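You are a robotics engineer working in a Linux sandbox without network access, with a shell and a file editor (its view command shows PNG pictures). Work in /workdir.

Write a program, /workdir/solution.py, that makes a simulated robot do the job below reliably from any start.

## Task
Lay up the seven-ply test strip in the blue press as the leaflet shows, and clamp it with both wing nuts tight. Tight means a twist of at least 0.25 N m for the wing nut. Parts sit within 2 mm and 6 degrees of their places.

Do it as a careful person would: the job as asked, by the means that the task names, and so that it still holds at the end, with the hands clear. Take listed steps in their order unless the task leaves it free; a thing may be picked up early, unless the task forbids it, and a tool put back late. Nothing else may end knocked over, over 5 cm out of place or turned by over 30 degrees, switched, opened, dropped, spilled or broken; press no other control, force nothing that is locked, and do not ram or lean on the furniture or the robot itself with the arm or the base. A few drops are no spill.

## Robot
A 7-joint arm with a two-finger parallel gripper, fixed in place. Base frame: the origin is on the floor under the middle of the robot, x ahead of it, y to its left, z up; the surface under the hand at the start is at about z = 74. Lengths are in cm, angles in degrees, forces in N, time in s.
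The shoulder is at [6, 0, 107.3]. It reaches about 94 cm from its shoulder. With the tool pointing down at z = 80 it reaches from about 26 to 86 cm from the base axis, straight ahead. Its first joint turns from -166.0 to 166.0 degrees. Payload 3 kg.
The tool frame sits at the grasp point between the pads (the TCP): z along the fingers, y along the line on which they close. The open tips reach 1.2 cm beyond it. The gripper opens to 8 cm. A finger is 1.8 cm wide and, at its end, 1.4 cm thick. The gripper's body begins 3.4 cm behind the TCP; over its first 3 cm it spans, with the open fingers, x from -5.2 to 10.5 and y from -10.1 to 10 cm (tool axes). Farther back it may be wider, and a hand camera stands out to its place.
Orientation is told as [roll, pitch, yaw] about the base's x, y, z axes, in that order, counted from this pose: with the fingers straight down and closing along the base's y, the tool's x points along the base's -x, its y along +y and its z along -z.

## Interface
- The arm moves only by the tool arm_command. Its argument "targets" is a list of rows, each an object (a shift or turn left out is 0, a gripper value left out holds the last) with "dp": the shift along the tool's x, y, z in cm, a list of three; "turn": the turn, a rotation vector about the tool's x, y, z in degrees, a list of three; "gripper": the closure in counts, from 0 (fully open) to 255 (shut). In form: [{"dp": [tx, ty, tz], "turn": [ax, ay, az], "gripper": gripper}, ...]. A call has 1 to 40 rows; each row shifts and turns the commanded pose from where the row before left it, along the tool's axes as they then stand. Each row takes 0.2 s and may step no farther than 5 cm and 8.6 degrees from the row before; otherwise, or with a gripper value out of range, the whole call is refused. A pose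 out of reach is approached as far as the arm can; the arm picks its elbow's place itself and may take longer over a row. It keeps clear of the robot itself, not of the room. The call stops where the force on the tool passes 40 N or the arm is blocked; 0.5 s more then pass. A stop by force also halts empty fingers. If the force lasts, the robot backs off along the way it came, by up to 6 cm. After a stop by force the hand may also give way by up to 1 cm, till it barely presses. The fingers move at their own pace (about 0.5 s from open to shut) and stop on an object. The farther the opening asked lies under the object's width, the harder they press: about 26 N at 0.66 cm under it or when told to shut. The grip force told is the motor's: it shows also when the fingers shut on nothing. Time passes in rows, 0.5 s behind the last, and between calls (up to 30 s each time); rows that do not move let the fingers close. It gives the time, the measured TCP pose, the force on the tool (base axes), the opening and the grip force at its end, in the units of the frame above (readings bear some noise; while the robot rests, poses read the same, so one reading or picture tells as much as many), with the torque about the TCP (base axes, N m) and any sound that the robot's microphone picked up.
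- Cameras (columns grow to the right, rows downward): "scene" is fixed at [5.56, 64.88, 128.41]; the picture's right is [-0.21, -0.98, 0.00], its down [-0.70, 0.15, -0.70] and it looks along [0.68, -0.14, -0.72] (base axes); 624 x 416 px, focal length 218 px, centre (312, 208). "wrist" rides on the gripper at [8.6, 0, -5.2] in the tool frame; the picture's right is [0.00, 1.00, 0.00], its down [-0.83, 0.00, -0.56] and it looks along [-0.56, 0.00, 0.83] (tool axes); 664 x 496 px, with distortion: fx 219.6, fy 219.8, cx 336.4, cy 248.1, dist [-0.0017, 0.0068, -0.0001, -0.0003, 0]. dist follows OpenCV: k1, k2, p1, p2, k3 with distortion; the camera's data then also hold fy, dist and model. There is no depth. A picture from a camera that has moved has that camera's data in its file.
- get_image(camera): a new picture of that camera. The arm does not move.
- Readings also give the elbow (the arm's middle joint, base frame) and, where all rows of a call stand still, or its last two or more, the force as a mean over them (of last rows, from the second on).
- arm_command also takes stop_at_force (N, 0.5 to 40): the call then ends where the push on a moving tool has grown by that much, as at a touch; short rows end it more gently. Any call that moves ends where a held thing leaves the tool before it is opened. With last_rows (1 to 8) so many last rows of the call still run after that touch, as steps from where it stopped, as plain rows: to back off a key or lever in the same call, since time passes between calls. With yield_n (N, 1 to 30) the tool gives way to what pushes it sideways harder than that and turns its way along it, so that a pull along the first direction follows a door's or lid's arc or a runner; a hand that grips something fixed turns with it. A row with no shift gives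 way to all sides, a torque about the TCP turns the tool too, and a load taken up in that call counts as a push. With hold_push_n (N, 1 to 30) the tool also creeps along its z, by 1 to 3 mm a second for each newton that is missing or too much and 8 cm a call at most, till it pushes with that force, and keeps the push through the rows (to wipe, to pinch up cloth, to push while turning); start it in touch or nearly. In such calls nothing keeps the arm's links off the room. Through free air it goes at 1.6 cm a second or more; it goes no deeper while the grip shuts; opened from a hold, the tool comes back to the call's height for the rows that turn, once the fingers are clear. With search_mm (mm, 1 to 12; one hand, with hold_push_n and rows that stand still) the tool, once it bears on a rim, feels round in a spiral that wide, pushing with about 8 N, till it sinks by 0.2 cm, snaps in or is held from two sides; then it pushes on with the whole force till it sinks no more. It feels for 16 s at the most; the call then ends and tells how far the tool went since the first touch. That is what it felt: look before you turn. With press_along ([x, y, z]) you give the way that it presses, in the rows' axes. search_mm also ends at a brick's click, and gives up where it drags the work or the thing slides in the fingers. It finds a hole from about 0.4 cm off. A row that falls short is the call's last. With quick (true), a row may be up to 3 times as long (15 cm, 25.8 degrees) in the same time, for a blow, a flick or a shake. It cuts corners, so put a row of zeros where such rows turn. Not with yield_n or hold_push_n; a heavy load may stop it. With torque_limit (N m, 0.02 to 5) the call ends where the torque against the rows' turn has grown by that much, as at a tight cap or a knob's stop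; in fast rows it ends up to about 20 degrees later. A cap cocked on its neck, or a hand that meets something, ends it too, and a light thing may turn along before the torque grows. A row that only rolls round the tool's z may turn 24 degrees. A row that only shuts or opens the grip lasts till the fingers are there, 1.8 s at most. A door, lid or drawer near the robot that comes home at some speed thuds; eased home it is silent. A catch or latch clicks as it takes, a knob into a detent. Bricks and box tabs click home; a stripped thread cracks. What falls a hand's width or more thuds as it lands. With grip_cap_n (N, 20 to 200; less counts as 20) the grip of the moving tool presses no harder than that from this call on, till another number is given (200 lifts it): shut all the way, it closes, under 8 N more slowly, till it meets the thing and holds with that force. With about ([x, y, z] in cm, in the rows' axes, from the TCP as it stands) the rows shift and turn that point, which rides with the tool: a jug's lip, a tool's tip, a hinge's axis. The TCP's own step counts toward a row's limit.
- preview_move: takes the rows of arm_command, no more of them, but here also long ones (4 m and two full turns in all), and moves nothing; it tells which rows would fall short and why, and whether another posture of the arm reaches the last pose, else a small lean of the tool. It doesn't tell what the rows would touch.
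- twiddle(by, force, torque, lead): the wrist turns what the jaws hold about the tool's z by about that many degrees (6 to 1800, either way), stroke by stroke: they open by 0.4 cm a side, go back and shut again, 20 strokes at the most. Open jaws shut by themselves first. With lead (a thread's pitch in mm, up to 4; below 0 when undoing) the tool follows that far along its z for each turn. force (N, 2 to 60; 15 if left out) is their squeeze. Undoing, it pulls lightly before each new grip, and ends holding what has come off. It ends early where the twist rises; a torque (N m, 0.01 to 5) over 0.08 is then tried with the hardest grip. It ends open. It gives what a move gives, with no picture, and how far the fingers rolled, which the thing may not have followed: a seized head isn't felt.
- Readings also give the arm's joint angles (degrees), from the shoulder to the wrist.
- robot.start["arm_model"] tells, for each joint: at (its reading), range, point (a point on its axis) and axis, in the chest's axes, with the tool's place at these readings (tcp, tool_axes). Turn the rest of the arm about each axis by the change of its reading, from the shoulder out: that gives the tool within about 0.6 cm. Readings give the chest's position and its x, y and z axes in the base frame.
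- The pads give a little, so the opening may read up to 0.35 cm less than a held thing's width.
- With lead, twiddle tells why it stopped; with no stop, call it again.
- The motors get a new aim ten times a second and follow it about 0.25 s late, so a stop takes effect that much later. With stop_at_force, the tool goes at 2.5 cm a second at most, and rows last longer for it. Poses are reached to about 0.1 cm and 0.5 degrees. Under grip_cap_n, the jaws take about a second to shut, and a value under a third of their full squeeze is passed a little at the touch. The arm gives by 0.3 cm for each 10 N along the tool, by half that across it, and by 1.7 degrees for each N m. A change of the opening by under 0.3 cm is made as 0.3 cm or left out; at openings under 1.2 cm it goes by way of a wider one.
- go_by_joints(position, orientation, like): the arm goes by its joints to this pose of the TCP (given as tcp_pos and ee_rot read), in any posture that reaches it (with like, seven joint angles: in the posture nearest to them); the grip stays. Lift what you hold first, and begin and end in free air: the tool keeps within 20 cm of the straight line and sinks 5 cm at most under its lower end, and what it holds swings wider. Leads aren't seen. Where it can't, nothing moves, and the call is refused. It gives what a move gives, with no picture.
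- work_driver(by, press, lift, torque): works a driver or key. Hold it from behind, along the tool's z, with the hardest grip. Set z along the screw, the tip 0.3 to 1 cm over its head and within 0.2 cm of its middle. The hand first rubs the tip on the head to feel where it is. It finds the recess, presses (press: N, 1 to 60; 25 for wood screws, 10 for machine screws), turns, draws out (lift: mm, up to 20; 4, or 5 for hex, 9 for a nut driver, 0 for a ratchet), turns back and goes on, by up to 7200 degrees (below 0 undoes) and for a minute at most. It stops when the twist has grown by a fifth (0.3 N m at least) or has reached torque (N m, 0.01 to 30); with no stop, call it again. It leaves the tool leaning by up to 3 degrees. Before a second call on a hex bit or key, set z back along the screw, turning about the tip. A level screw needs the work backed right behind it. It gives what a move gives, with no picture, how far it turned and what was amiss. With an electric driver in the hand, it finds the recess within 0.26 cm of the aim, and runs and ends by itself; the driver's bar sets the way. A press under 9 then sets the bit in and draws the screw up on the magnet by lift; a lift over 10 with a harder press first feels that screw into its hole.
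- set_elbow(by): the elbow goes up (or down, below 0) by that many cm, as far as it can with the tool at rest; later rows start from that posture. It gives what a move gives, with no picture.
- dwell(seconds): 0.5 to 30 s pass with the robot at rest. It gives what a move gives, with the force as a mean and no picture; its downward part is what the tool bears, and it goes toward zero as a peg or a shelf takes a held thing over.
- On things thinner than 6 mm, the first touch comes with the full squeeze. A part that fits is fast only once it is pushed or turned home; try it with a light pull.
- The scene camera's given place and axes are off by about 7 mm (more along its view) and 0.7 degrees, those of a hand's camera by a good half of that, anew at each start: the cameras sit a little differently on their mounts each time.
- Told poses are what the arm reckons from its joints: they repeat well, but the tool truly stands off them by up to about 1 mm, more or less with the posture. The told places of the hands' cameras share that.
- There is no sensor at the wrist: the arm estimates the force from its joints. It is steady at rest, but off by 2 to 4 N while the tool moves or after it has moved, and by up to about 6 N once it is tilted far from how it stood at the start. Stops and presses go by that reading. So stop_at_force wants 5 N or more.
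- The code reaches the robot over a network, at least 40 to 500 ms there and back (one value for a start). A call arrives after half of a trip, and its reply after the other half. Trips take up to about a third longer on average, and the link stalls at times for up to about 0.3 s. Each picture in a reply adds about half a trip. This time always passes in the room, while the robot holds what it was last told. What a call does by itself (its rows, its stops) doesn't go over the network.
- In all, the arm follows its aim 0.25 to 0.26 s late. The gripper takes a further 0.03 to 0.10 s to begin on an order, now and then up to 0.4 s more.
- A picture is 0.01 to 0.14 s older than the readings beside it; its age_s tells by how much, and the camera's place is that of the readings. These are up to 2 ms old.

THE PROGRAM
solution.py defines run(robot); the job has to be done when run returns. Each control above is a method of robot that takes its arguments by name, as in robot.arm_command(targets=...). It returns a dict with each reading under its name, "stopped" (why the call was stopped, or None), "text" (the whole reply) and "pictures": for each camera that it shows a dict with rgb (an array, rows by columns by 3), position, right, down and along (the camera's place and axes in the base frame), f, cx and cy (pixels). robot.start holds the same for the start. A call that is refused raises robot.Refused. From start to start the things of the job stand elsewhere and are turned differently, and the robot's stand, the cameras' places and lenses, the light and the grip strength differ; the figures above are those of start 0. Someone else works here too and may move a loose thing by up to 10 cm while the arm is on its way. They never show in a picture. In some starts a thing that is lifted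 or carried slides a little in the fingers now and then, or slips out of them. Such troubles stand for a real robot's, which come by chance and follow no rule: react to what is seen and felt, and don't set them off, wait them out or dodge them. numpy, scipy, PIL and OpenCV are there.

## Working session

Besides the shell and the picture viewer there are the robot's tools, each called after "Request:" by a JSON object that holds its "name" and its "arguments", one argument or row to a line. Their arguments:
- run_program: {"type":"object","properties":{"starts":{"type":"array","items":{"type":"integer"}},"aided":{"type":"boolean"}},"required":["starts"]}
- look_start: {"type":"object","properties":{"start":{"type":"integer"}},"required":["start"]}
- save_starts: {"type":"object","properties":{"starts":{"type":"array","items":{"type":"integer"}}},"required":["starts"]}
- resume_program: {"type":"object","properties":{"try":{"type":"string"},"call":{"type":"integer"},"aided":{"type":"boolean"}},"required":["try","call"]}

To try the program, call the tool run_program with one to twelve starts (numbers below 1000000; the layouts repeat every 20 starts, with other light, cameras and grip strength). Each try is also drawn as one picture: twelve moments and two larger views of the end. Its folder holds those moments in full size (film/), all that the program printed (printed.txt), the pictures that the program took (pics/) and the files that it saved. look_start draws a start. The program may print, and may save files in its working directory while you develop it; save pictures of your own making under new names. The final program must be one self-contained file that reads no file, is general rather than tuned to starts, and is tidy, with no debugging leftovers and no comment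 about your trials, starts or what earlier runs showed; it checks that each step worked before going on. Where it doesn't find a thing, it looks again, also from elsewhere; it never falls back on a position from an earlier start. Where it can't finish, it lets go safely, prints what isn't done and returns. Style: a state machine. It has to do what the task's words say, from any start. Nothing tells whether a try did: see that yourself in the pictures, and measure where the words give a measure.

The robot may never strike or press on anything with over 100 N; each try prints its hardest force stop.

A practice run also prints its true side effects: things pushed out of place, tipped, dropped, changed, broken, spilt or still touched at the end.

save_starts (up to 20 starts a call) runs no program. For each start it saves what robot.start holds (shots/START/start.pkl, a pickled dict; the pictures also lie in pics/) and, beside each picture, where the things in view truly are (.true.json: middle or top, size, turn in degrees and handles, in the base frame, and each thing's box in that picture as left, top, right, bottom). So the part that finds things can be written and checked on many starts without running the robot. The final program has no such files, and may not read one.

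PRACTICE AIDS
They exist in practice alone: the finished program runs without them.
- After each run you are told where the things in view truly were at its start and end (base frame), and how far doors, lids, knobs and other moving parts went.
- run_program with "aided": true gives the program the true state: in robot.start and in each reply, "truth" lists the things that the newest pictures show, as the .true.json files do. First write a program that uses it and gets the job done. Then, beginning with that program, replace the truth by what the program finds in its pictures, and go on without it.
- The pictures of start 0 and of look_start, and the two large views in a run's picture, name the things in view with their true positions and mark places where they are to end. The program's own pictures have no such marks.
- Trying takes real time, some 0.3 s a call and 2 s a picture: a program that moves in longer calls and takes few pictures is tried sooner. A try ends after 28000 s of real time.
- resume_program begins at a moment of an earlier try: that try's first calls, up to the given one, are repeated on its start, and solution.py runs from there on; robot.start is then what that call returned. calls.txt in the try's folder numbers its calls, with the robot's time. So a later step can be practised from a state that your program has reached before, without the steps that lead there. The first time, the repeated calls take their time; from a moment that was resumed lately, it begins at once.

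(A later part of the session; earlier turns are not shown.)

```bash
cd /workdir && sed -n 1,400p src/f_job.py
```

```text
# ---------------------------------------------------------------- the job

SETBACKS, STROKES, AWKWARD, SURE = 14, 70, 20, 0.78
ENTRY, TWIST = 0.4, 0.55
# Fingers that stand FORK apart meet a nut's wings at CONTACT degrees from their line.
FORK, CONTACT, PLAY = 3.2, 32, 33


class Job:
    """The state machine: each state is a method that returns the next one."""

    def __init__(self, robot):
        self.robot, self.arm = robot, Arm(robot)
        self.bench = Bench(self.arm.shoulder)
        self.planner = Planner(self.arm, self.bench)
        self.steps, self.views = recipe(), []
        self.part = self.grip = self.goal = self.slide = None
        self.holding = self.refuted = False
        self.leads, self.spoilt = [], []
        self.setbacks = self.refusals = self.firm = self.strokes = 0
        self.nut = None

    def run(self, state=None):
        state = state or self.survey
        while state:
            self.mark(state)  #D
            try:
                state = state()
            except (Trouble, self.robot.Refused) as trouble:
                log('TROUBLE', trouble)  #D
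                self.setbacks += 1
                if state in (self.give_up, self.finish):
                    return
                state = self.recover if self.setbacks <= SETBACKS else self.give_up

    @property
    def step(self):
        return self.steps[min(len(self.bench.laid), len(self.steps) - 1)]

    @property
    def held(self):
        """The held part's pose in the tool frame."""
        return inv(self.grip.hold)

    @property
    def cruise(self):
        """The height at which the tool travels; the long beam may dip, so it is carried higher."""
        return CRUISE + 4 * (self.holding and self.part.kind is BEAM)

    @property
    def butting(self):
        """The way in which the step's crossband is slid home."""
        return np.sign(self.step.x) * self.bench.press.pose[:3, 0]

    # -- getting about

    def reach(self, target):
        """Go to a pose through free air; tells whether there was a way."""
        goal = None if target is None else self.arm.solve(target)
        load = apply(self.held, np.vstack(solids(self.part.kind))) if self.holding else np.zeros((1, 3))
        obstacles = self.bench.obstacles(self.part if self.holding else None)
        way = goal is not None and self.planner.way(goal, obstacles, load)
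        for joints in way or ():
            self.arm.swing(joints)
        return bool(way)

    def travel(self, target):
        if not self.reach(target):
            raise Trouble('there is no clear way')

    def rise(self):
        arm, height = self.arm, self.cruise
        if arm.aim[2, 3] < height - 0.5:
            high = arm.over(arm.aim, height)
            arm.move(hover(arm.aim, min(arm.aim[2, 3] + 1.2, height)),
                     hover(arm.aim, height) if high is None else high, step=2.2)

    def look_from(self, target):
        """A picture from this pose; none where the arm cannot go."""
        arm, obstacles = self.arm, self.bench.obstacles()
        joints = arm.solve(target)
        clear = (joints is not None and obstacles.room(target, 8) > 1.5
                 and obstacles.gap(arm.forearm(joints), FOREARM) > 0.5)
        return [arm.look()] if clear and self.reach(target) else []

    def look_round(self, place, height):
        """Pictures of a place from several sides, leaning where it is far, near or hemmed in."""
        arm, views = self.arm, []
        azimuth = heading(place - arm.shoulder)
        for yaw in np.array((-80, 0, 80) if arm.joints[6] > -45 else (80, 0, -80)) + (0, 30, -30)[self.setbacks % 3]:
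            for inward, lean in ((0, 0), (4, 10), (-6, -10), (9, 20), (-12, -15), (15, 25)):
                spot = shift(*place[:2], TABLE + height) @ turn(z=azimuth) @ shift(-inward) @ turn(y=-lean)
                seen = self.look_from(spot @ tool_turn(yaw=yaw))
                views += seen
                if seen:
                    break
        return views

    # -- states: finding out where things are

    def survey(self):
        """Sweep the bench from above until the press is found."""
        arm, bench = self.arm, self.bench
        arm.open_to(8)
        sweep = (-35, -6, 23, 52, 80)
        for azimuths in (sweep[::-1] if arm.joints[0] > 23 else sweep, (105, 60, 15, -30, -60, -90)):
            for azimuth in azimuths:
                self.views += self.look_from(arm.polar(azimuth, 55, TABLE + 29) @ tool_turn(pitch=18))
            arm.eye.balance(self.views)
            found = bench.spot(self.views, [PRESS])
            if found:
                bench.press = press = found[0]
                if press.pose[:2, 1] @ (press.pose[:2, 3] - arm.shoulder[:2]) > 0:
                    press.pose = press.pose @ turn(z=180)
                bench.leaflet = spot_leaflet(self.views, press)
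                bench.note(bench.spot(self.views, (FACE, CORE, BAND, PLATE, BEAM)), SURE)
                return self.calibrate
        raise Trouble('the press is not in sight')

    def calibrate(self):
        """Look at the press from all round, to learn both its place and the camera's true seat."""
        bench, press, close = self.bench, self.bench.press, []
        for x, y, height, pitch, yaw in ((-9, 0, 12, 0, 180), (7, 0, 17, 0, 180), (-9, -2, 19, 12, -90),
                                         (9, -2, 19, 12, -90), (0, 4, 13, -25, -90), (9, 0, 12, 0, 0),
                                         (-7, 0, 17, 0, 0)):
            close += self.look_from(press.pose @ shift(x, y, height) @ tool_turn(0, pitch, yaw))
        marks = [press] + bench.waiting
        for thing in marks:
            thing.pose = level(thing.pose, TABLE + thing.kind.top)
        refine(marks, self.views + close, ON_BENCH, calibrate=True)
        log('seat', twist_of(self.arm.eye.seat), 'press', twist_of(press.pose), press.dbg)  #D
        bench.waiting = [thing for thing in bench.waiting if thing.confirmed]
        refine([press], close, ON_BENCH, (3, 2, 2))
        log('press', twist_of(press.pose), press.dbg)  #D
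        if press.score < 0.5:
            raise Trouble('the press cannot be measured')
        press.pose = level(press.pose, TABLE + PRESS.top)
        self.views += close
        bench.leaflet = spot_leaflet(self.views, press) or bench.leaflet
        log('leaflet', bench.leaflet and (twist_of(inv(press.pose) @ bench.leaflet.pose), bench.leaflet.dbg))  #D
        return self.sound_bed

    def probe(self, tools):
        """Bring the shut fingers over the handiest of these poses in the press; gives that pose."""
        arm, obstacles = self.arm, self.bench.obstacles()
        ways = [(abs(joints[6] - arm.joints[6]), tool) for tool in tools for joints in [arm.posture(tool, obstacles)]
                if joints is not None and obstacles.gap(apply(tool, BODY)) > 0.4]
        if not ways:
            raise Trouble('the press is out of reach')
        tool = min(ways, key=lambda way: way[0])[1]
        self.travel(arm.over(tool))
        if arm.opening > 0.1:
            arm.open_to(0)
        arm.move(hover(tool, self.bench.press.pose[2, 3] + GUIDE_TOP + 3.2))
        return tool

    def sound(self, x, height):
        """Touch what lies in the press; tells by how much it stands over this height."""
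        arm = self.arm
        tool = self.probe([self.bench.press.pose @ shift(x, 0, height + 1.2) @ tool_turn(yaw=yaw) for yaw in (0, 180)])
        if arm.glide(shift(z=0.7) @ tool, step=0.4, stop_at_force=9):
            arm.glide(shift(z=-0.8) @ tool, step=0.06, stop_at_force=7)
        error = arm.tool[2, 3] - tool[2, 3]
        log('sound', round(error, 2))  #D
        self.rise()
        return error

    def sound_bed(self):
        """Touch the empty press bed to learn its height."""
        error = self.sound(0, 0)
        if abs(error) > 0.4:
            raise Trouble('the press bed is not where it was seen')
        self.bench.press.pose = shift(z=error) @ self.bench.press.pose
        return self.gauge

    def gauge(self):
        """Touch the guides from between them, across the press and along it, to learn where its middle is."""
        arm, press = self.arm, self.bench.press
        for axis, place, play in ((1, (GUIDES_X[0], 0), 1.32), (0, (0, GUIDE_Y), 1.9)):
            tool = self.probe([press.pose @ turn(z=flip) @ shift(*place, 2.6) @ DOWN for flip in (0, 180)])
            way, touches = press.pose[:3, axis], []
            arm.lower(tool, 9)
            for side in (way, -way):
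                arm.move(shift(*(side * (play - 0.6))) @ tool)
                arm.glide(shift(*(side * (play + 0.6))) @ tool, step=0.06, stop_at_force=7)
                touches.append((arm.tool - tool)[:3, 3] @ way)
            arm.move(tool)
            self.rise()
            log('gauge', axis, np.mean(touches).round(3), (np.ptp(touches) / 2).round(3))  #D
            if abs(np.ptp(touches) / 2 - play) < 0.12:
                press.pose = shift(*(np.mean(touches) * way)) @ press.pose
        return self.take_stock

    def scan(self, fallen):
        """Look from more places while any part is missing; gives the finds, of which only the sure ones are noted."""
        arm, bench, finds = self.arm, self.bench, []
        middle = heading(bench.press.pose[:3, 3] - arm.shoulder)
        for azimuth, radius in ((32, 70), (48, 62), (-32, 70), (0, 62), (20, 38), (-20, 38), (65, 55), (-50, 55)):
            if bench.missing():
                place = arm.polar(middle + azimuth, radius, TABLE + 23)
                views = self.look_from(place @ tool_turn(pitch=12))
                if fallen:
                    views += self.look_from(place @ tool_turn(yaw=90))
                finds += bench.spot(views, bench.missing(), fallen=fallen)
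                bench.note(finds, SURE)
                self.views += views
        return finds

    def take_stock(self):
        bench = self.bench
        finds = bench.spot(self.views, bench.missing())
        bench.note(finds, SURE)
        bench.note(finds + self.scan(fallen=False))
        bench.note(filter(bench.bears_washer, bench.spot(self.views, [BOARD])))
        bench.furnish()
        log('stock', [(t.kind.name[:5], t.middle.round(1).tolist()) for t in bench.waiting])  #D
        return self.choose

    def search(self):
        """Look round the places where something went amiss, then all over, until no part is missing."""
        bench, finds = self.bench, []
        self.arm.open_to(8)
        for place in self.leads:
            views = self.look_round(place, 18)
            near = [thing for thing in bench.waiting if thing.kind is not BOARD and norm(thing.middle - place) < 16]
            doubtful = [thing for thing in near if not remeasure(thing, views, ON_BENCH).confirmed]
            bench.waiting = [thing for thing in bench.waiting if thing not in doubtful]
            if bench.missing():
                finds += bench.spot(views, bench.missing(), place, fallen=True)
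                bench.note(finds, SURE)
            bench.waiting += [thing for thing in doubtful if thing is not self.part and thing.kind in bench.missing()]
            if not bench.missing():
                break
        self.leads = []
        if self.setbacks % 3:
            bench.note(finds)
        if self.step.kind in bench.missing():
            bench.note(finds + self.scan(fallen=True))
        return self.choose

    # -- states: taking a part

    def agenda(self):
        """The parts to deal with next: what fell into the press, nuts that the beam would hem in, the step's own."""
        bench, kind = self.bench, self.step.kind
        parts = [thing for thing in bench.waiting if thing.astray and bench.in_press(thing)]
        if parts:
            return sorted(parts, key=lambda thing: -thing.middle[2])
        if kind is BEAM:
            parts = [thing for thing in bench.waiting if thing.kind is NUT and bench.from_studs(thing.middle) < 13
                      and not thing.shifted]
        return parts + sorted((thing for thing in bench.waiting if thing.kind is kind),
                              key=lambda thing: (not thing.astray, tilt(thing.pose) > 20, norm(thing.middle[:2])))

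    def choose(self):
        """Pick the part to take next, and a grip for it."""
        if len(self.bench.laid) == len(self.steps):
            return self.tighten
        if self.setbacks > SETBACKS:
            return self.give_up
        if self.step.kind is NUT and STOP: return None  #D
        for self.part in self.agenda():
            if self.seated() and self.part.kind in (BEAM, WASHER, NUT):
                return self.tick_off
            if self.seated() and not self.refuted:
                return self.inspect
            if self.part.kind is NUT and not self.part.examined:
                return self.examine
            self.grip, cost = self.planner.best_grip(self.part, self.step, self.spoilt)
            self.slide = self.planner.sliding(self.part, self.step, cost) if cost > AWKWARD + self.setbacks else None
            if self.slide is not None:
                return self.drag
            if self.grip:
                return self.approach
        raise Trouble('no %s can be taken' % self.step.kind.name)

    def drag(self):
        """Bear on the part with the shut fingers and slide it toward where it can be taken."""
        arm, part = self.arm, self.part
        tool = self.planner.pressing(part, self.slide)
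        self.travel(arm.over(tool))
        arm.open_to(8)
        planned = part.pose
        self.locate([arm.look()], ON_BENCH, (8, 6, 4, 3, 2, 2))
        if differs(planned, part.pose, 0.5, 4):
            return self.choose
        arm.open_to(0)
        arm.move(shift(z=1.0) @ tool)
        arm.glide(shift(z=-0.5) @ tool, step=0.1, stop_at_force=7)
        arm.glide(shift(*self.slide) @ arm.aim, step=0.3, hold_push_n=8, press_along=(-arm.aim[2, :3]).tolist())
        self.leads = [part.middle + self.slide]
        self.bench.waiting.remove(part)
        self.setbacks += 1
        self.rise()
        return self.search

    def examine(self):
        """Find out from close by how a nut lies."""
        self.arm.open_to(8)
        nut = fit_nut(self.look_round(self.part.middle, 12.5), self.part.middle)
        log('nut', twist_of(nut.pose), 'tilt', tilt(nut.pose), nut.middle, nut.score)  #D
        if not nut.confirmed:
            raise Trouble('the nut is not where it was')
        self.part.pose, self.part.examined = nut.pose, True
        return self.choose

    def approach(self):
        """Go over the part, and measure it from there and from closer by."""
        arm, part, planned = self.arm, self.part, self.part.pose
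        self.travel(arm.over(part.pose @ self.grip.hold))
        arm.open_to(self.grip.opening)
        views = [arm.look()]
        self.locate(views, ON_BENCH * (1, 1, 5, 3, 3, 1), (8, 6, 4, 3, 2, 2))
        if differs(planned, part.pose, 0.8, 8):
            return self.choose
        arm.move(shift(z=3.5) @ part.pose @ self.grip.hold)
        self.locate(views + [arm.look()], ANYHOW, (5, 3, 2, 2))
        return self.grasp

    def locate(self, views, freedom, reaches):
        """Correct the part's pose from the pictures; one that lies nearly flat is taken to lie flat."""
        part = self.part
        seen = remeasure(part, views, (0.15, 0.15, 0.15, 1, 1, 1) if part.kind is NUT else freedom, reaches)
        log('locate', twist_of(seen.pose), seen.score, getattr(seen, 'dbg', ''))  #D
        if not seen.confirmed and not (part.astray and seen.score > 0.5):
            raise Trouble('the %s is not where it was' % part.kind.name)
        part.pose = seen.pose
        if tilt(part.pose) < (8 if part.kind is NUT else 2):
            height, thickness = part.pose[2, 3], part.kind.size[2] * (part.kind is not NUT)
            usual = TABLE + thickness, self.bench.press.pose[2, 3] + self.step.base + thickness
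            likeliest = usual[self.bench.in_press(part)]
            part.pose = level(part.pose, likeliest if abs(height - likeliest) < 0.2 else height)

    def grasp(self):
        arm, part = self.arm, self.part
        target = part.pose @ self.grip.hold
        floor = self.bench.press.pose[2, 3] - PRESS.top + 0.05
        target = hover(target, max(target[2, 3], floor + tip_depth(target, self.grip.opening)))
        self.spoilt.append(target)
        arm.lower(target, 9)
        if arm.tool[2, 3] > target[2, 3] + 0.2:
            raise Trouble('something is in the way of the fingers')
        arm.open_to(0)
        if abs(arm.opening - self.grip.width + 0.12) > (0.8 if part.kind is NUT else 0.35):
            arm.open_to(self.grip.opening)
            raise Trouble('the grip missed the %s' % part.kind.name)
        held = inv(arm.tool) @ part.pose
        held[1, 3] = self.held[1, 3]
        self.grip = Grip(inv(held), self.grip.opening, arm.opening + 0.12)
        self.holding, self.refuted, self.refusals = True, False, 0
        self.rise()
        return self.carry

    def measure_held(self):
        """Check that the part is still held, and see how far it has slid between the pads."""
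        arm, kind = self.arm, self.part.kind
        if abs(arm.opening - self.grip.width) > 0.6:
            raise Trouble('the %s has slipped' % kind.name)
        seen = fit_held(Thing(kind, arm.tool @ self.held), arm.look())
        change = twist_of(inv(arm.tool) @ seen.pose @ self.grip.hold)
        log('in hand', change, round(seen.score, 2), getattr(seen, 'dbg', ''))  #D
        if seen.confirmed:
            change[[1, 3, 5]] *= kind is NUT
            self.grip = self.grip._replace(hold=self.grip.hold @ inv(pose_of(change)))

    def carry(self):
        """Bring the part over its seat, or over a place aside if it cannot be seated as it is held."""
        planner, part = self.planner, self.part
        if part.kind in (BEAM, NUT):
            self.measure_held()
        for _ in range(3):
            seat = planner.seating(part, self.step, self.grip) if self.refusals < 3 else None
            self.goal = planner.parking(part, self.grip, self.refusals // 2) if seat is None else seat
            if self.goal is None:
                raise Trouble('there is no place for the %s' % part.kind.name)
            hold = self.grip.hold
            self.travel(self.arm.over(self.goal @ hold, self.cruise))
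            self.measure_held()
            if not differs(hold, self.grip.hold, 0.25, 8 if part.kind is NUT else 3):
                break
        if seat is None:
            return self.park
        return {BEAM: self.mount, WASHER: self.mount, NUT: self.start_thread}.get(part.kind, self.lay)

    # -- states: putting it down

    def park(self):
        arm, part = self.arm, self.part
        tool = letting_go(part.kind, self.goal, self.held)
        arm.move(shift(z=2) @ tool)
        arm.lower(shift(z=-0.1) @ tool, 8)
        part.pose, part.examined, part.shifted = arm.tool @ self.held, False, True
        self.setbacks += 1
        self.let_go()
        if part.kind is not NUT:
            part.pose = self.goal
        return self.choose

    def let_go(self):
```

```bash
cd /workdir && sed -n 400,646p src/f_job.py
```

```text
    def let_go(self):
        self.arm.open_to(self.grip.width + 1.0)
        self.holding = False
        self.rise()

    def lay(self):
        """Lower a ply or the plate between the guides and let it go just over the stack."""
        arm, step = self.arm, self.step
        tool = letting_go(step.kind, self.goal, self.held)
        if step.kind is BAND:
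            tool = shift(*(-ENTRY * self.butting)) @ tool
            if step.x < 0:
                tool = hover(tool, max(tool[2, 3], (self.goal @ self.grip.hold)[2, 3] + BAND.size[2] + 0.15))
        above = shift(z=GUIDE_TOP + 0.5 - step.base) @ tool
        arm.move(above)
        arm.settle(above, 0.06, 0.4 if step.kind is BAND else 0.15)
        arm.lower(tool, 12)
        log('let go', twist_of(inv(self.bench.press.pose) @ arm.tool @ self.held))  #D
        if arm.tool[2, 3] > tool[2, 3] + 0.2:
            raise Trouble('the %s does not go in' % step.name)
        return self.butt if step.kind is BAND else self.release

    def butt(self):
        """Let a crossband down onto the stack and slide it up to the stop or its neighbour."""
        arm = self.arm
        if self.step.x < 0:
            arm.glide(shift(*(2 * ENTRY * self.butting)) @ arm.aim, step=0.1, stop_at_force=7)
            log('at stop', twist_of(inv(self.bench.press.pose) @ arm.tool @ self.held))  #D
        arm.open_to(self.grip.width + 0.4)
        self.holding = False
        low = squared(arm.aim)
        low = hover(low, self.goal[2, 3] - BAND.size[2] + 0.1 + tip_depth(low))
        if differs(arm.aim, low, 0.05, 1.0):
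            arm.move(low)
        arm.open_to(0)
        if abs(arm.opening - self.grip.width) < 0.4:
            arm.glide(shift(*(2 * ENTRY * self.butting)) @ arm.aim, step=0.1, stop_at_force=8)
        log('butted', twist_of(inv(self.bench.press.pose) @ arm.tool @ self.held))  #D
        return self.release

    def over_stud(self):
        """Bring the part's hole onto the tip of the stud, feeling for it if need be; gives the final tool pose."""
        arm, step = self.arm, self.step
        tool = letting_go(step.kind, self.goal, self.held)
        above = shift(z=STUD_TOP + 0.5 - step.base) @ self.goal @ self.grip.hold
        arm.move(above)
        arm.settle(above, 0.04, 0.12 if step.kind is BEAM else 1.0)
        return tool

    def mount(self):
        """Slide the beam or a washer down over the studs."""
        arm, tool = self.arm, self.over_stud()
        for _ in range(2):
            arm.glide(hover(arm.aim, tool[2, 3]), step=0.4, stop_at_force=9)
            if arm.tool[2, 3] > tool[2, 3] + 0.3:
                arm.feel()
        log('let go', twist_of(inv(self.bench.press.pose) @ arm.tool @ self.held))  #D
        if arm.tool[2, 3] > tool[2, 3] + 0.3:
            raise Trouble('the %s does not go over the stud' % self.step.name)
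        return self.release

    def start_thread(self):
        """Set the nut on the stud's tip, turn it under a light push, and try it with a light pull."""
        arm, nut, stud = self.arm, self.part, self.planner.seat(self.step)
        self.over_stud()
        if arm.glide(shift(z=-1.3) @ arm.aim, step=0.1, stop_at_force=7):
            raise Trouble('the nut has missed the stud')
        log('touch', twist_of(inv(stud) @ arm.tool @ self.held))  #D
        if self.refusals:
            arm.feel()
        arm.glide(*(screwed(arm.aim, stud, angle) for angle in np.arange(7.5, 271, 7.5)), hold_push_n=5)
        log('first', twist_of(inv(stud) @ arm.tool @ self.held))  #D
        yaw, height = heading((arm.tool @ self.held)[:3, 0]), arm.tool[2, 3]
        arm.glide(shift(z=0.7) @ arm.aim, step=0.07, stop_at_force=16)
        if arm.tool[2, 3] > height + 0.4 and arm.reply['wrist_force'][2] > -7:
            raise Trouble('the thread has not caught')
        log('pulled', twist_of(inv(stud) @ arm.tool @ self.held))  #D
        nut.pose = shift(*stud[:2, 3], self.bench.press.pose[2, 3] + STUD_TOP - 0.75 * PITCH) @ turn(z=yaw)
        self.let_go()
        return self.tick_off

    def release(self):
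        self.part.pose, self.part.astray = self.goal, True
        self.let_go()
        return self.inspect

    def seated(self):
        """Whether the part looks to be in the step's place."""
        kind = self.step.kind
        if self.part.kind is not kind:
            return False
        offset = inv(self.planner.seat(self.step)) @ self.part.pose
        if kind is NUT:
            return self.part.examined and norm(offset[:2, 3]) < 0.3 and abs(offset[2, 3]) < 1.1 and tilt(offset) < 6
        askew = 0 if kind is WASHER else abs((heading(offset[:3, 0]) + 90) % 180 - 90)
        heights = apply(offset, outline(kind)[0] * (1, 1, 0))[:, 2]
        return norm(offset[:2, 3]) < 0.5 and abs(heights).max() < 0.5 and askew < 3

    def inspect(self):
        """Look whether a part is on its stud, or feel whether it lies flat on the stack; a crossband at its joint."""
        step = self.step
        if step.kind in (BEAM, WASHER):
            seen = remeasure(self.part, [self.arm.look()], ON_BENCH * (0.2, 0.2, 3, 3, 3, 0.2), (5, 4, 3, 2, 2))
            log('placed', step.name, twist_of(inv(self.goal) @ seen.pose), seen.dbg)  #D
            self.part.pose = seen.pose
            self.refuted = seen.score < 0.5 or not self.seated()
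        else:
            x = step.x + 2.3 * (step.kind is BAND and step.x < 1)
            self.refuted = abs(self.sound(x, step.base + step.kind.size[2])) > 0.17
        if self.refuted:
            raise Trouble('the %s does not lie right' % step.name)
        return self.tick_off

    def tick_off(self):
        self.bench.waiting.remove(self.part)
        self.part.examined = False
        if self.part.kind is not NUT:
            self.part.pose = self.planner.seat(self.step)
        self.bench.laid.append(self.part)
        self.part, self.spoilt, self.setbacks, self.refuted = None, [], 0, False
        return self.choose

    # -- states: clamping

    def straddle(self, nut):
        """The pose in which the fingers stand beside a threaded nut's wings, and how far the wrist can turn on."""
        tools = [nut.pose @ shift(z=1.9) @ tool_turn(yaw=yaw + CONTACT + PLAY) for yaw in (90, 270)]
        ways = [(115 - joints[6], tool) for tool in tools
                for joints in [self.arm.posture(tool, self.bench.obstacles())] if joints is not None]
        if not ways:
            raise Trouble('a nut is out of reach')
        return max(ways, key=lambda way: way[0])

    def bears_twist(self, nut):
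        """Push on by small steps; the twist shows both in the torque and in how far the wrist gives."""
        arm = self.arm
        for _ in range(8):
            arm.glide(screwed(arm.aim, nut.pose, 2.5))
            torque, give = arm.reply['wrist_torque'][2], twist_of(inv(arm.tool) @ arm.aim)[5]
            log('proof', torque, round(give / 1.7, 2))  #D
            if (torque + give / 1.7) / 2 > TWIST:
                return True
        return False

    def drive(self, nut, angle, pace):
        """Turn a threaded nut with the fingers' sides; tells how far it went and whether it resisted."""
        arm = self.arm
        self.travel(arm.over(self.straddle(nut)[1]))
        if abs(arm.opening - FORK) > 0.2:
            arm.open_to(FORK)
        if not nut.examined:
            seen = remeasure(nut, [arm.look()], (0.05, 0.05, 0.1, 0.5, 0.5, 15))
            log('threaded', twist_of(inv(nut.pose) @ seen.pose), seen.score)  #D
            if seen.confirmed:
                nut.pose = nut.pose @ turn(z=twist_of(inv(nut.pose) @ seen.pose)[5])
        room, tool = self.straddle(nut)
        if differs(arm.aim, arm.over(tool), 0.5, 20):
            self.travel(arm.over(tool))
        nut.examined = arm.glide(hover(tool, tool[2, 3] + 2.2), tool, step=1.0, stop_at_force=12)
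        if not nut.examined:
            raise Trouble('the fingers have landed on a wing')
        sweep = min(angle + PLAY, room)
        stops = [screwed(tool, nut.pose, sweep * share) for share in (0.5, 1)]
        resisted = not arm.glide(*stops, swing=pace, torque_limit=TWIST + 0.1) and self.bears_twist(nut)
        turned = max(0, (heading(tool[:3, 0]) - heading(arm.tool[:3, 0]) + 30) % 360 - 30 - PLAY)
        nut.pose = screwed(nut.pose, nut.pose, turned)
        log('stroke', round(turned), arm.reply['wrist_torque'][2], resisted, nut.pose[2, 3] - self.bench.press.pose[2, 3])  #D
        eased = arm.aim @ turn(z=-12)
        arm.move(eased, hover(eased, CRUISE))
        return turned, resisted

    def tighten(self):
        """Bring the two nuts down by turns, so that the beam stays level, until neither will go farther."""
        nuts = self.bench.laid[-2:]
        nut = self.nut = nuts[self.nut is nuts[0]]
        height = nut.pose[2, 3] - self.planner.seat(self.step)[2, 3]
        self.strokes += 1
        if self.strokes > STROKES:
            return self.give_up
        if height < -0.6:
            return self.lose_nut
        turned, resisted = self.drive(nut, 180, 8) if height > 0.2 else self.drive(nut, 110, 3.6)
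        if resisted and height > 0.5:
            raise Trouble('a nut jams on its stud')
        self.firm = self.firm + 1 if resisted and turned < 20 else 0
        return self.finish if self.firm == 2 else self.tighten

    def lose_nut(self):
        """A nut that turns without end is not on its stud: its step is to be done again."""
        place = self.bench.laid.index(self.nut)
        self.steps.append(self.steps.pop(place))
        self.leads, self.strokes = [self.bench.laid.pop(place).middle], 0
        return self.search

    # -- states: setbacks and the end

    def recover(self):
        """Draw back; go on with a part that is still held, else look for it."""
        arm, part = self.arm, self.part
        if not self.bench.homes:
            self.bench, self.views = Bench(arm.shoulder), []
            self.planner.bench = self.bench
            return self.survey
        arm.read(self.robot.dwell(seconds=0.5))
        if self.holding and arm.opening > 0.3:
            self.grip = self.grip._replace(width=arm.opening + 0.12)
            self.refusals += 1
            self.rise()
            return self.carry
        if self.holding:
            here, there = arm.tool[:3, 3], part.middle
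            way = norm(here[:2] - there[:2])
            self.leads = list(np.linspace(here, there, int(way / 18) + 1 + (way > 8)))
        elif part:
            self.leads = [part.middle]
        self.holding = False
        if part in self.bench.waiting:
            self.bench.waiting.remove(part)
        self.rise()
        return self.search

    def give_up(self):
        """Tell what is left to do, and put down what is held."""
        arm, left = self.arm, [step.name for step in self.steps[len(self.bench.laid):]]
        print('Not done: %s.' % ', '.join(left + ['tightening the nuts']))
        if self.holding:
            with suppress(Trouble, self.robot.Refused):
                self.rise()
                goal = self.planner.parking(self.part, self.grip)
                self.travel(None if goal is None else arm.over(goal @ self.grip.hold, self.cruise))
            for height in np.linspace(arm.aim[2, 3], TABLE + 1.2, 6)[1:]:
                if not arm.glide(hover(arm.aim, height), step=0.2, stop_at_force=8):
                    break
            self.let_go()
        return self.finish

    def finish(self):
        """Take the hand well clear of the work."""
        arm = self.arm
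        self.rise()
        arm.open_to(8)
        arm.move(shift(z=8) @ arm.aim)
        return None


def run(robot):
    Job(robot).run()
```

```bash
cd /workdir && cat src/a_head.py
```

```text
"""Lay up a seven-ply test strip in the press and clamp it with two wing nuts.

Lengths are in cm, angles in degrees, and poses are 4 x 4 matrices in the base frame.
"""
from collections import namedtuple
from contextlib import suppress
from copy import copy
from functools import lru_cache
from itertools import product

import cv2
import numpy as np
from scipy.spatial.transform import Rotation

# ---------------------------------------------------------------- the things of the job

TABLE = 74.0

# size: length, width, thickness.  top: usual height of the top face over the bench.
# tint and spread: log brightness, log red/green and log green/blue against the bench.
Kind = namedtuple('Kind', 'name count size top tint spread')
PRESS = Kind('press', 1, (37.0, 10.0, 1.8), 1.8, (-0.5, -0.27, -0.34), (1.2, 0.24, 0.24))
FACE = Kind('face veneer', 2, (21.0, 5.2, 0.3), 2.1, (-0.4, 0.58, 0.25), (0.9, 0.16, 0.16))
CORE = Kind('core veneer', 2, (21.0, 5.2, 0.3), 2.1, (0.15, 0.24, 0.48), (0.7, 0.11, 0.16))
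BAND = Kind('crossband', 9, (7.0, 5.2, 0.35), 2.15, (0.6, 0.08, 0.19), (0.55, 0.11, 0.14))
PLATE = Kind('pressure plate', 1, (21.0, 5.2, 1.0), 1.0, (0.55, 0.0, -0.03), (0.8, 0.09, 0.11))
BEAM = Kind('clamp beam', 1, (32.0, 4.0, 3.0), 3.0, (-0.4, 0.38, 0.33), (0.8, 0.11, 0.15))
BOARD = Kind('nut board', 1, (24.0, 6.0, 0.8), 0.8, (-0.55, 0.28, 0.26), (0.8, 0.14, 0.18))
WASHER = Kind('washer', 2, (2.8, 2.8, 0.4), 2.0, (0.2, 0.01, -0.01), (0.9, 0.11, 0.14))
NUT = Kind('wing nut', 2, (5.4, 2.0, 2.6), 1.0, (0.0, 0.28, 1.0), (1.3, 0.22, 0.42))
LEAFLET = Kind('leaflet', 1, (42.0, 29.0, 0.3), 0.0, (0.65, 0.04, 0.06), (0.45, 0.1, 0.13))
BLOCKS = (PRESS, FACE, CORE, BAND, PLATE, BEAM, BOARD)

STUD_X, STUD_TOP, PITCH = 13.8, 7.6, 0.15
GUIDES_X, GUIDE_Y, GUIDE_TOP = (3.5, 9.8), 3.08, 3.05
HUB_RADIUS, HUB_HEIGHT, WING_THICKNESS, NUT_SPAN = 0.98, 1.17, 0.4, 5.3
WING = ((0.9, 0.08), (2.6, 1.17), (2.67, 2.13), (2.36, 2.5), (1.8, 2.5), (0.72, 1.17))
LEAFLET_SLOPE, LEAFLET_FOOT = 60.0, 0.45

# ---------------------------------------------------------------- geometry

DOWN = np.diag([-1.0, 1.0, -1.0, 1.0])
inv = np.linalg.inv
norm = np.linalg.norm


def shift(x=0.0, y=0.0, z=0.0):
    pose = np.eye(4)
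    pose[:3, 3] = x, y, z
    return pose


def turn(x=0.0, y=0.0, z=0.0):
    """The rotation by a rotation vector."""
    pose = np.eye(4)
    pose[:3, :3] = cv2.Rodrigues(np.radians([x, y, z]))[0]
    return pose


def tool_turn(roll=0.0, pitch=0.0, yaw=0.0):
    """The tool's axes for an orientation as the robot tells it."""
    return turn(z=yaw) @ turn(y=pitch) @ turn(x=roll) @ DOWN


def twist_of(pose):
    return np.r_[pose[:3, 3], Rotation.from_matrix(pose[:3, :3]).as_rotvec(degrees=True)]


def pose_of(twist):
    return shift(*twist[:3]) @ turn(*twist[3:])


def apply(pose, points):
    return np.asarray(points, float) @ pose[:3, :3].T + pose[:3, 3]


def heading(vector):
    return np.degrees(np.arctan2(vector[1], vector[0]))


def tilt(pose):
    return np.degrees(np.arccos(np.clip(pose[2, 2], -1, 1)))


def apart(pose, other):
    """The level distance between two poses."""
    return norm(pose[:2, 3] - other[:2, 3])


def circle(count):
    angles = np.arange(count) * 2 * np.pi / count
    return np.c_[np.cos(angles), np.sin(angles), np.zeros(count)]


def lattice(xs, ys, zs):
    return np.array(list(product(xs, ys, zs)), float)


def level(pose, height):
    """The pose laid flat at a height."""
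    return shift(*pose[:2, 3], height) @ turn(z=heading(pose[:3, 0]))


def screwed(pose, stud, angle):
    """The pose carried down a stud's thread by an angle."""
    return stud @ shift(z=-PITCH * angle / 360) @ turn(z=-angle) @ inv(stud) @ pose


def differs(pose, other, distance, angle):
    twist = twist_of(inv(pose) @ other)
    return norm(twist[:3]) > distance or norm(twist[3:]) > angle


def solids(kind):
    """A thing's convex pieces, as point sets in its own frame."""
    if kind is NUT:
        ring = circle(16) * HUB_RADIUS
        wing = np.array([(x, y * WING_THICKNESS / 2, z) for x, z in WING for y in (-1, 1)])
        return np.vstack([ring, ring + (0, 0, HUB_HEIGHT)]), wing, wing * (-1, 1, 1)
    rim = outline(kind)[0][::2] * (1, 1, 0)
    return np.vstack([rim, rim - (0, 0, kind.size[2])]),


@lru_cache(None)
def outline(kind):
    """Points on the edges of the top face, their outward normals, and the side that each lies on."""
    length, width, _ = kind.size
    edges, bevel = [], 0.15 * (kind in (PRESS, BEAM))
    for side, normal in enumerate(circle(4)):
        if kind is WASHER:
            edges += [(way * length / 2, way, side) for way in circle(40)[10 * side:10 * side + 10]]
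        else:
            out, half = (width / 2, length / 2) if side % 2 else (length / 2, width / 2)
            edges += [(normal * out + np.cross((0, 0, along), normal) - (0, 0, bevel), normal, side)
                      for along in np.linspace(0.3 - half, half - 0.3, int(min(half * 6, 40)))]
    for x, radius in {BEAM: ((STUD_X, 0.575), (-STUD_X, 0.575)), WASHER: ((0, 0.53),)}.get(kind, ()):
        edges += [(way * radius + (x, 0, 0), -way, 4) for way in circle(16)]
    return tuple(np.array(column) for column in zip(*edges))


class Thing:
    """A nut's origin is the middle of its seat; that of all others the middle of the top face."""

    astray = examined = shifted = held = ends = False
    tint = None

    def __init__(self, kind, pose, score=0.0):
        self.kind, self.pose = kind, pose
        self.score = self.weakest = score

    @property
    def middle(self):
        return apply(self.pose, (0, 0, 1.2 if self.kind is NUT else 0))

    @property
    def confirmed(self):
        return self.score > 0.6 and self.weakest > 0.25
```

```bash
cd /workdir && cat lg.sh; grep -n "^#\?49[2-7]" runs/038_start211/log.txt | cut -c1-260 | head -20; sed -n '492,497p' runs/038_start211/calls.txt | cut -c1-220
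```

```text
#!/bin/bash
# lg.sh RUN PATTERN BEFORE AFTER [nth] : compact log round the nth match
f=runs/$1/log.txt; n=$(grep -n -E "$2" $f | sed -n "${5:-1}p" | cut -d: -f1)
grep -vn '^   view' $f | awk -F: -v a=$((n-$3)) -v b=$((n+$4)) '$1>=a && $1<=b' | cut -d: -f2- | sed -E 's/ T=\[[^]]*\]//; s/joints allow.*//; s/mean force.*//; s/STOP stopped in (row [0-9]+).*/STOP \1/; s/np.float64//g' | grep -v ' pic$' | cut -c1-${W:-175}
492 883.0 s go_by_joints
493 883.2 s get_image
494 884.8 s arm_command
495 887.1 s arm_command
496 888.2 s arm_command
497 890.0 s arm_command
```

```bash
cd /workdir && cat src/e_plan.py
```

```text
# ---------------------------------------------------------------- planning grips and ways

Step = namedtuple('Step', 'name kind x base')
# hold: the tool's pose in the part's frame.  width: what the shut fingers should then span.
Grip = namedtuple('Grip', 'hold opening width')
LEANS = (0, -8, 8, -16, 16, -24, 24, -32, 32, 40, 48)


def recipe():
    """The leaflet's steps: each part's place along the press and the height that it rests on."""
    steps, base = [], 0.0
    for ply, kind in enumerate((FACE, BAND, CORE, BAND, CORE, BAND, FACE, PLATE, BEAM, WASHER, NUT), 1):
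        places = {BAND: (7.06, 0.06, -7.06), WASHER: (STUD_X, -STUD_X), NUT: (STUD_X, -STUD_X)}.get(kind, (0.0,))
        for number, x in enumerate(places, 1):
            name = kind.name + (' %d' % number) * (len(places) > 1) + (' of ply %d' % ply) * (ply <= 7)
            steps.append(Step(name, kind, x, base))
        base += kind.size[2]
    return steps


# Where along its length a part may be held, best first: the heavy ones would pivot if held far from their middle.
OFFSETS = {BAND: (0, 0.8, -0.8, 1.6, -1.6, 2.4, -2.4), WASHER: (0,), PLATE: (-1.5, 0, 1.3, -2.8, 2.8),
           BEAM: (-4.6, -3, -5.6, -1.5, 0, 1.5, 3, 5)}
OFFSETS[FACE] = OFFSETS[CORE] = (-1.5, 0, 1.3, 5.6, 6.6, -5.6, 7.6, -7.6, 3.5, -3.5, 9.2, -9.2)


def edge_grips(part):
    """Ways to take a flat part by its edges, each with its cost."""
    kind = part.kind
    length, width, thickness = kind.size
    depths = {PLATE: (0.85, 0.6, 0.38), BEAM: (1.9, 1.1)}.get(kind, thickness + np.array([0.55, 0.2, -0.08]))
    ways = [(0, yaw, width) for yaw in range(0, 360, 20 if kind is WASHER else 180)]
    ways += [(2, yaw, length) for yaw in (90, 270) if kind is BAND]
    for (cost, yaw, span), pitch, roll in product(ways, LEANS[:-1], (0, -3, 3, -6, 6, -12, 12)):
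        lean = tool_turn(roll, pitch)
        reach = tip_depth(lean) - span / 2 * abs(np.tan(np.radians(roll)))
        for (rank, offset), (shallow, depth), spare in product(enumerate(OFFSETS[kind]), enumerate(depths), (1.4, 0.7)):
            if span + spare <= 8 and (span == width or abs(offset) < 2) and not (roll and depth < 0.35):
                yield (cost + 0.5 * rank + 1.2 * shallow + (spare < 1) + 0.1 * abs(pitch) + roll ** 2 / 11,
                       Grip(turn(z=yaw) @ shift(offset, 0, reach - depth) @ lean, span + spare, span))


def nut_grips(nut):
    """Ways to take a wing nut: by its wing tips, by its hub or by one wing."""
    if tilt(nut.pose) < 20:
        ways = (0, 90, NUT_SPAN), (1, 0, 2 * HUB_RADIUS)
        for (cost, yaw, width), flip, pitch in product(ways, (0, 180), LEANS[:7]):
            yield cost + 0.1 * abs(pitch), Grip(shift(z=1.6) @ tool_turn(0, pitch, yaw + flip), width + 1.4, width)
        return
    ways = [(0.0, (0, 0, 1.7), (1, 0, 0), NUT_SPAN, (0, 10, -10, 20, -20)),
            (0.5, (0, 0, 0.75), (0, 0, 1), 1.4, (0, 12, -12, 24, -24))]
    ways += [(1.0, (side * 1.8, 0, 1.45), (0.67 * side, 0, -0.74), 1.4, (0, 10, -10)) for side in (1, -1)]
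    hub, *wings = solids(NUT)
    skin = np.vstack([hub] + [np.linspace(wing, np.roll(wing, 2, 0), 8).reshape(-1, 3) for wing in wings])
    for cost, centre, closing, width, skews in ways:
        x, y, z = apply(nut.pose, centre)
        for skew, flip, pitch, extra, spare in product(skews, (90, 270), LEANS, (0, 0.4), (1.5, 0.9)):
            lean = tool_turn(0, pitch, heading(nut.pose[:3, :3] @ closing) + flip + skew)
            tool = shift(x, y, max(z - 0.87 + extra, TABLE + 0.08) + tip_depth(lean)) @ lean
            hold = inv(nut.pose) @ tool
            along, across, depth = apply(inv(hold), skin).T
            between = across[(abs(along) < 1.05) & (depth < 1.3)]
            if len(between) > 8:
                span, middle = np.ptp(between), (between.min() + between.max()) / 2
                awkwardness = 0.1 * abs(skew) + 0.02 * abs(pitch) + 3 * extra + (spare < 1)
                yield (cost + awkwardness + 2 * max(span - width - 0.3, 0),
                       Grip(hold @ shift(0, middle), span + spare, (span + width) / 2))


def letting_go(kind, goal, held):
    """The tool's pose for opening: the part just over its goal, the fingertips clear of what it rests on."""
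    tool = goal @ inv(held)
    sole = apply(goal, np.vstack(solids(kind)))[:, 2].min()
    return shift(z=0.1 + max(0.0, sole - tool[2, 3] + tip_depth(tool, kind.size[1]))) @ tool


class Planner:
    """Chooses grips, places to put things down and ways that keep the hand clear."""

    def __init__(self, arm, bench):
        self.arm, self.bench = arm, bench

    def seat(self, step):
        """The pose in which the step's part is to end."""
        return self.bench.press.pose @ shift(step.x, 0, step.base + (0 if step.kind is NUT else step.kind.size[2]))

    def easiest(self, goals, part, grip, favourite=None):
        """The goal at which the hand has room and the arm is most at ease; None if there is none."""
        obstacles, options = self.bench.obstacles(part), []
        favourite = self.arm.joints[6] if favourite is None else favourite
        for goal in goals:
            tool = letting_go(part.kind, goal, inv(grip.hold))
            room = obstacles.room(tool, grip.width + 1.0, 0.45)
            joints = self.arm.posture(tool, obstacles) if room > 0.12 else None
            if joints is not None:
                options.append(((abs(joints[6] - favourite) + abs(joints[4])) / 400 - min(room, 0.3), goal))
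        return min(options, key=lambda option: option[0])[1] if options else None

    def seating(self, part, step, grip):
        """The pose in the press to which the part can be brought with this grip; else None."""
        fingers, closing = grip.hold[:3, 2], grip.hold[:3, 1]
        if part.kind is not step.kind or abs(closing[2]) > 0.13 or part.kind is NUT and fingers[2] > -0.985:
            return None
        flips = range(0, 360, 30 if part.kind in (WASHER, NUT) else 180)
        return self.easiest([self.seat(step) @ turn(z=flip) for flip in flips], part, grip,
                            -185 if part.kind is NUT else None)

    @staticmethod
    def resting(nut, grip):
        """How a nut so held can be set on the bench: upright enough to stand, else flat on its hub, else as it is."""
        axis = np.cross(grip.hold[:3, 2], (0, 0, -1))
        poses = [turn(*(slant * axis / (norm(axis) + 1e-9))) for slant in range(0, 23, 2)]
        poses += [turn(x=np.copysign(90, -grip.hold[1, 2])), shift(*-nut.pose[:3, 3]) @ nut.pose]
        for pose in poses:
            pose = shift(z=TABLE - apply(pose, np.vstack(solids(NUT)))[:, 2].min()) @ pose
            if Obstacles().grip_room(pose @ grip.hold, grip.opening, grip.width) > 0.12:
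                break
        return pose

    def racking(self, part, grip):
        """A pose for a flat part on a vacant place of its rack; None if there is none."""
        others, kind = self.bench.obstacles(part), part.kind
        homes = [shift(z=kind.size[2] - home.kind.size[2]) @ home.pose for home in self.bench.homes
                 if home.kind.size[:2] == kind.size[:2] and (home.pose[2, 3] > TABLE + 1.5 or kind is BEAM)]
        homes = [home for home in homes if others.gap(apply(shift(z=0.25) @ home, solids(kind)[0])) > 0.05]
        flips = range(0, 360, 30 if kind is WASHER else 180)
        return self.easiest([home @ turn(z=flip) for home, flip in product(homes, flips)], part, grip)

    def parking(self, part, grip, skip=0):
        """A pose aside for the part; a nut goes on the bare bench, if it must lie then so that it can be stood up."""
        if part.kind is not NUT:
            return self.racking(part, grip)
        pose, obstacles = self.resting(part, grip), self.bench.obstacles(part)
        righting = [other for cost, other in nut_grips(Thing(NUT, pose))
                    if tilt(pose) > 30 and cost < 1 and other.hold[2, 2] < -0.5]

        def rightable(goal):
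            return any(obstacles.grip_room(goal @ hold, opening, width) > 0.3
                       and self.arm.posture(goal @ hold, obstacles) is not None for hold, opening, width in righting)

        for fussy, (x, y, _) in product((True, False), self.bench.free_places(part)[skip:]):
            goals = [shift(x, y) @ turn(z=yaw) @ pose for yaw in range(0, 360, 20)]
            goal = self.easiest(filter(rightable, goals) if fussy else goals, part, grip, -45)
            if goal is not None:
                return goal
        return None

    def sequel(self, part, step, grip):
        """The cost of what follows a grip: nothing if the part can go straight to its seat."""
        if self.seating(part, step, grip) is not None:
            return 0
        slant = tilt(self.resting(part, grip)) if part.kind is NUT else 90
        return 5 + slant / 6 if slant < 30 else 11 + max(slant - 95, 0) / 5

    def best_grip(self, part, step, spoilt=(), least=np.inf):
        """The cheapest grip that has room and is unlike those that failed, or None, and its cost."""
        obstacles, best = self.bench.obstacles(part), None
        floor = 5 * (part.kind is not step.kind or part.kind is NUT and tilt(part.pose) > 20)
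        for cost, grip in sorted((nut_grips if part.kind is NUT else edge_grips)(part), key=lambda option: option[0]):
            if cost + floor >= least:
                break
            tool = part.pose @ grip.hold
            if self.arm.too_far(tool):
                continue
            room = obstacles.grip_room(tool, grip.opening, grip.width)
            cost += 6 * max(0.5 - room, 0) + 40 * max(0.05 - room, 0)
            cost += 2 * sum(not differs(tool, other, 0.7, 7) for other in spoilt)
            joints = self.arm.posture(tool, obstacles) if room > -0.15 and cost + floor < least else None
            if joints is not None:
                cost += abs(joints[6] + 45) / 600
                cost += self.sequel(part, step, grip) if cost + floor < least else np.inf
                if cost < least:
                    best, least = grip, cost
        log('grip', part.kind.name, round(least, 2), best and (twist_of(part.pose @ best.hold @ DOWN), best.opening))  #D
        return best, least

    def pressing(self, part, slide):
        """A pose in which a fingertip's corner can bear on a flat part all through a slide; None if there is none."""
        obstacles, options, way = self.bench.obstacles(part), [], slide / norm(slide)
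        extent = min(np.array(part.kind.size[:2]) / 2 / (abs(way @ part.pose[:3, :2]) + 1e-9))
        under = apply(shift(*slide) @ part.pose, lattice((-1.8, 1.8), (-0.4, 0.4), [-part.kind.size[2] - 0.35]))
        aheads = [ahead for ahead in np.arange(0, extent - 1, 2.2)
                  if all(obstacles.gap(point[None] + ahead * way) < 0 for point in under)]
        for ahead, roll, pitch, yaw in product(aheads, (-8, 8), (-8, 8, -18, 18, -28, 28, -36, 36), range(0, 360, 30)):
            lean = tool_turn(roll, pitch, yaw)
            corners = apply(lean, lattice((-0.9, 0.9), (-1.4, 1.4), [1.2]))
            tool = shift(*(part.middle + ahead * way - corners[corners[:, 2].argmin()])) @ lean
            poses = [shift(*(share * slide)) @ tool for share in (0, 0.5, 1)]
            room = min(obstacles.room(pose, 0.0, 0.3) for pose in poses)
            if room > 0.3 and all(self.arm.posture(pose, obstacles) is not None for pose in poses):
                wrist = abs(self.arm.solve(tool)[6] + 45)
                options.append((ahead / 12 + abs(pitch) / 40 - min(room, 1.0) + wrist / 400, tool))
        return min(options, key=lambda option: option[0])[1] if options else None

    def sliding(self, part, step, least):
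        """The best slide after which a flat part that lies far off or hemmed in is easier to take; else None."""
        if part.kind is NUT or tilt(part.pose) > 3 or self.bench.in_press(part):
            return None
        obstacles, pose = self.bench.obstacles(part), part.pose
        sole = apply(shift(z=0.15 - part.kind.size[2]) @ pose, outline(part.kind)[0] * (1, 1, 0))
        best, on_rack = None, sole[:, 2].min() > TABLE + 0.6
        for distance, way in product((1.2, 2.5, 4.5, 6.5, 8.5), circle(4 if on_rack else 12)):
            slide = pose[:3, :3] @ way * distance
            if (on_rack and abs(way[1]) * distance > 1.3
                    or min(obstacles.gap(sole + share * slide) for share in (0.3, 0.6, 1)) < 0.03):
                continue
            part.pose = shift(*slide) @ pose
            grip, cost = self.best_grip(part, step, least=least - distance / 2)
            part.pose = pose
            if grip and self.pressing(part, slide) is not None:
                best, least = slide, cost + distance / 2
        return best

    def route(self, start, goal, obstacles, load, depth=4):
        """Postures between which the arm can go by its joints without touching anything; None if none are found."""
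        arm = self.arm

        def room(joints):
            tool = arm.forward(joints)[0]
            return min(obstacles.room(tool, arm.opening), obstacles.gap(apply(tool, load)),
                       obstacles.gap(arm.forearm(joints), FOREARM - 1))

        count = int(abs(goal - start).max() / 6 + abs(goal - start)[0] / 2) + 2
        path = np.linspace(start, goal, count)
        places = np.array([arm.forward(joints)[0][:3, 3] for joints in path])
        lowest = places[[0, -1], 2].min()
        needed = min(1.2, min(room(start), room(goal)) - 0.15)
        sag, bow = lowest - places[:, 2].min(), norm(places[count // 2] - places[[0, -1]].mean(0))
        if sag < 3 and bow < 17 and all(room(joints) > needed for joints in path[1:-1]):
            return [goal]
        halfway = (start + goal) / 2
        middle = arm.forward(halfway)[0]
        outward = middle[:2, 3] - arm.shoulder[:2]
        for inward, up in ((0, 0), (0, 3), (-5, 2), (5, 2), (10, 3), (16, 5), (24, 8)) if depth else ():
            via = hover(shift(*(-inward * outward / norm(outward))) @ middle, max(lowest, CRUISE) + up)
            joints = arm.solve(via, halfway)
            if joints is not None and room(joints) > 3.5:
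                first = self.route(start, joints, obstacles, load, depth - 1)
                second = first and self.route(joints, goal, obstacles, load, depth - 1)
                return second and first + second
        return None

    def way(self, goal, obstacles, load):
        """A route from where the arm is, if need be one that begins and ends with a rise; None if there is none."""
        arm = self.arm
        route = self.route(arm.joints, goal, obstacles, load)
        for lift in (4, 9, 16):
            ends = [arm.solve(shift(z=lift) @ arm.forward(joints)[0], joints) for joints in (arm.joints, goal)]
            if not route and all(end is not None for end in ends):
                high = self.route(*ends, obstacles, load)
                route = high and ends[:1] + high + [goal]
        return route
```

```bash
cd /workdir && grep -n "park" runs/038_start211/log.txt | head; W=220 ./lg.sh 038_start211 'park' 6 8 1; W=220 ./lg.sh 038_start211 'park' 3 8 2
```

```text
847:== park [17 laid] after call 445 t=796 cpu=113
939:== park [18 laid] after call 493 t=883 cpu=127
1037:== park [18 laid] after call 540 t=993 cpu=173
1079:== park [18 laid] after call 562 t=1036 cpu=183
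  in hand [ 0.05  0.03  0.02 -0.   -0.    0.  ] 0.64 
   #443 go_ t=794 p=[22.51, 49.8, 87.57] r=[-6.3, 13.3, 104.5] F=[0.6, 3.2, -0.1] w=5.32 g=35  
   #444 go_ t=796 p=[27.01, 33.16, 87.62] r=[0.0, 53.7, 129.9] F=[-0.6, 2.8, 0.4] w=5.32 g=35  
  in hand [-0.02 -0.01 -0.08 -0.    0.    0.  ] 0.67 
== park [17 laid] after call 445 t=796 cpu=113
   #446 arm t=798 p=[27.02, 33.13, 78.04] r=[-0.1, 53.6, 129.8] F=[0.5, 1.6, 0.2] w=5.32 g=34  
   #447 arm t=800 p=[27.02, 33.16, 76.13] r=[0.0, 53.6, 129.8] F=[0.5, 2.0, 0.6] w=5.32 g=35 STOP row 7
   #448 arm t=801 p=[27.07, 33.04, 76.15] r=[-0.1, 53.6, 129.8] F=[0.7, 2.3, -0.6] w=6.51 g=0  
   #449 arm t=803 p=[27.02, 33.03, 87.62] r=[0.0, 53.5, 129.8] F=[1.5, 3.3, -2.9] w=6.51 g=0  
== choose [17 laid] after call 449 t=803 cpu=113
== examine [17 laid] after call 449 t=803 cpu=113
   #450 arm t=804 p=[27.02, 33.05, 87.6] r=[-0.1, 53.6, 129.8] F=[1.3, 3.2, -3.1] w=7.99 g=0  
   #451 go_ t=807 p=[27.38, 32.75, 86.51] r=[0.0, 0.0, 6.9] F=[-0.6, 2.4, 0.0] w=7.99 g=0  
  in hand [ 0.02  0.15  0.02 -0.    0.    0.  ] 0.9 
== park [18 laid] after call 493 t=883 cpu=127
   #494 arm t=885 p=[26.74, 31.24, 77.53] r=[0.1, 16.4, 75.3] F=[0.8, 0.5, -0.5] w=5.32 g=35  
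   #495 arm t=887 p=[26.78, 31.22, 75.48] r=[0.0, 16.4, 75.3] F=[0.3, 1.0, -1.4] w=5.32 g=34 STOP row 7
   #496 arm t=888 p=[26.78, 31.22, 75.48] r=[0.0, 16.4, 75.3] F=[-0.1, 1.3, -2.2] w=6.51 g=0  
   #497 arm t=890 p=[26.76, 31.24, 87.6] r=[0.0, 16.4, 75.2] F=[1.1, 0.9, -0.6] w=6.51 g=0  
== choose [18 laid] after call 497 t=890 cpu=127
== examine [18 laid] after call 497 t=890 cpu=127
   #498 arm t=891 p=[26.76, 31.22, 87.58] r=[0.0, 16.4, 75.2] F=[1.0, 0.9, -0.5] w=7.99 g=0  
   #499 go_ t=894 p=[26.95, 31.69, 86.49] r=[-0.1, -0.2, 6.7] F=[1.2, -0.1, -2.8] w=7.99 g=0  stops so far: 1, the hardest at 40 N
```

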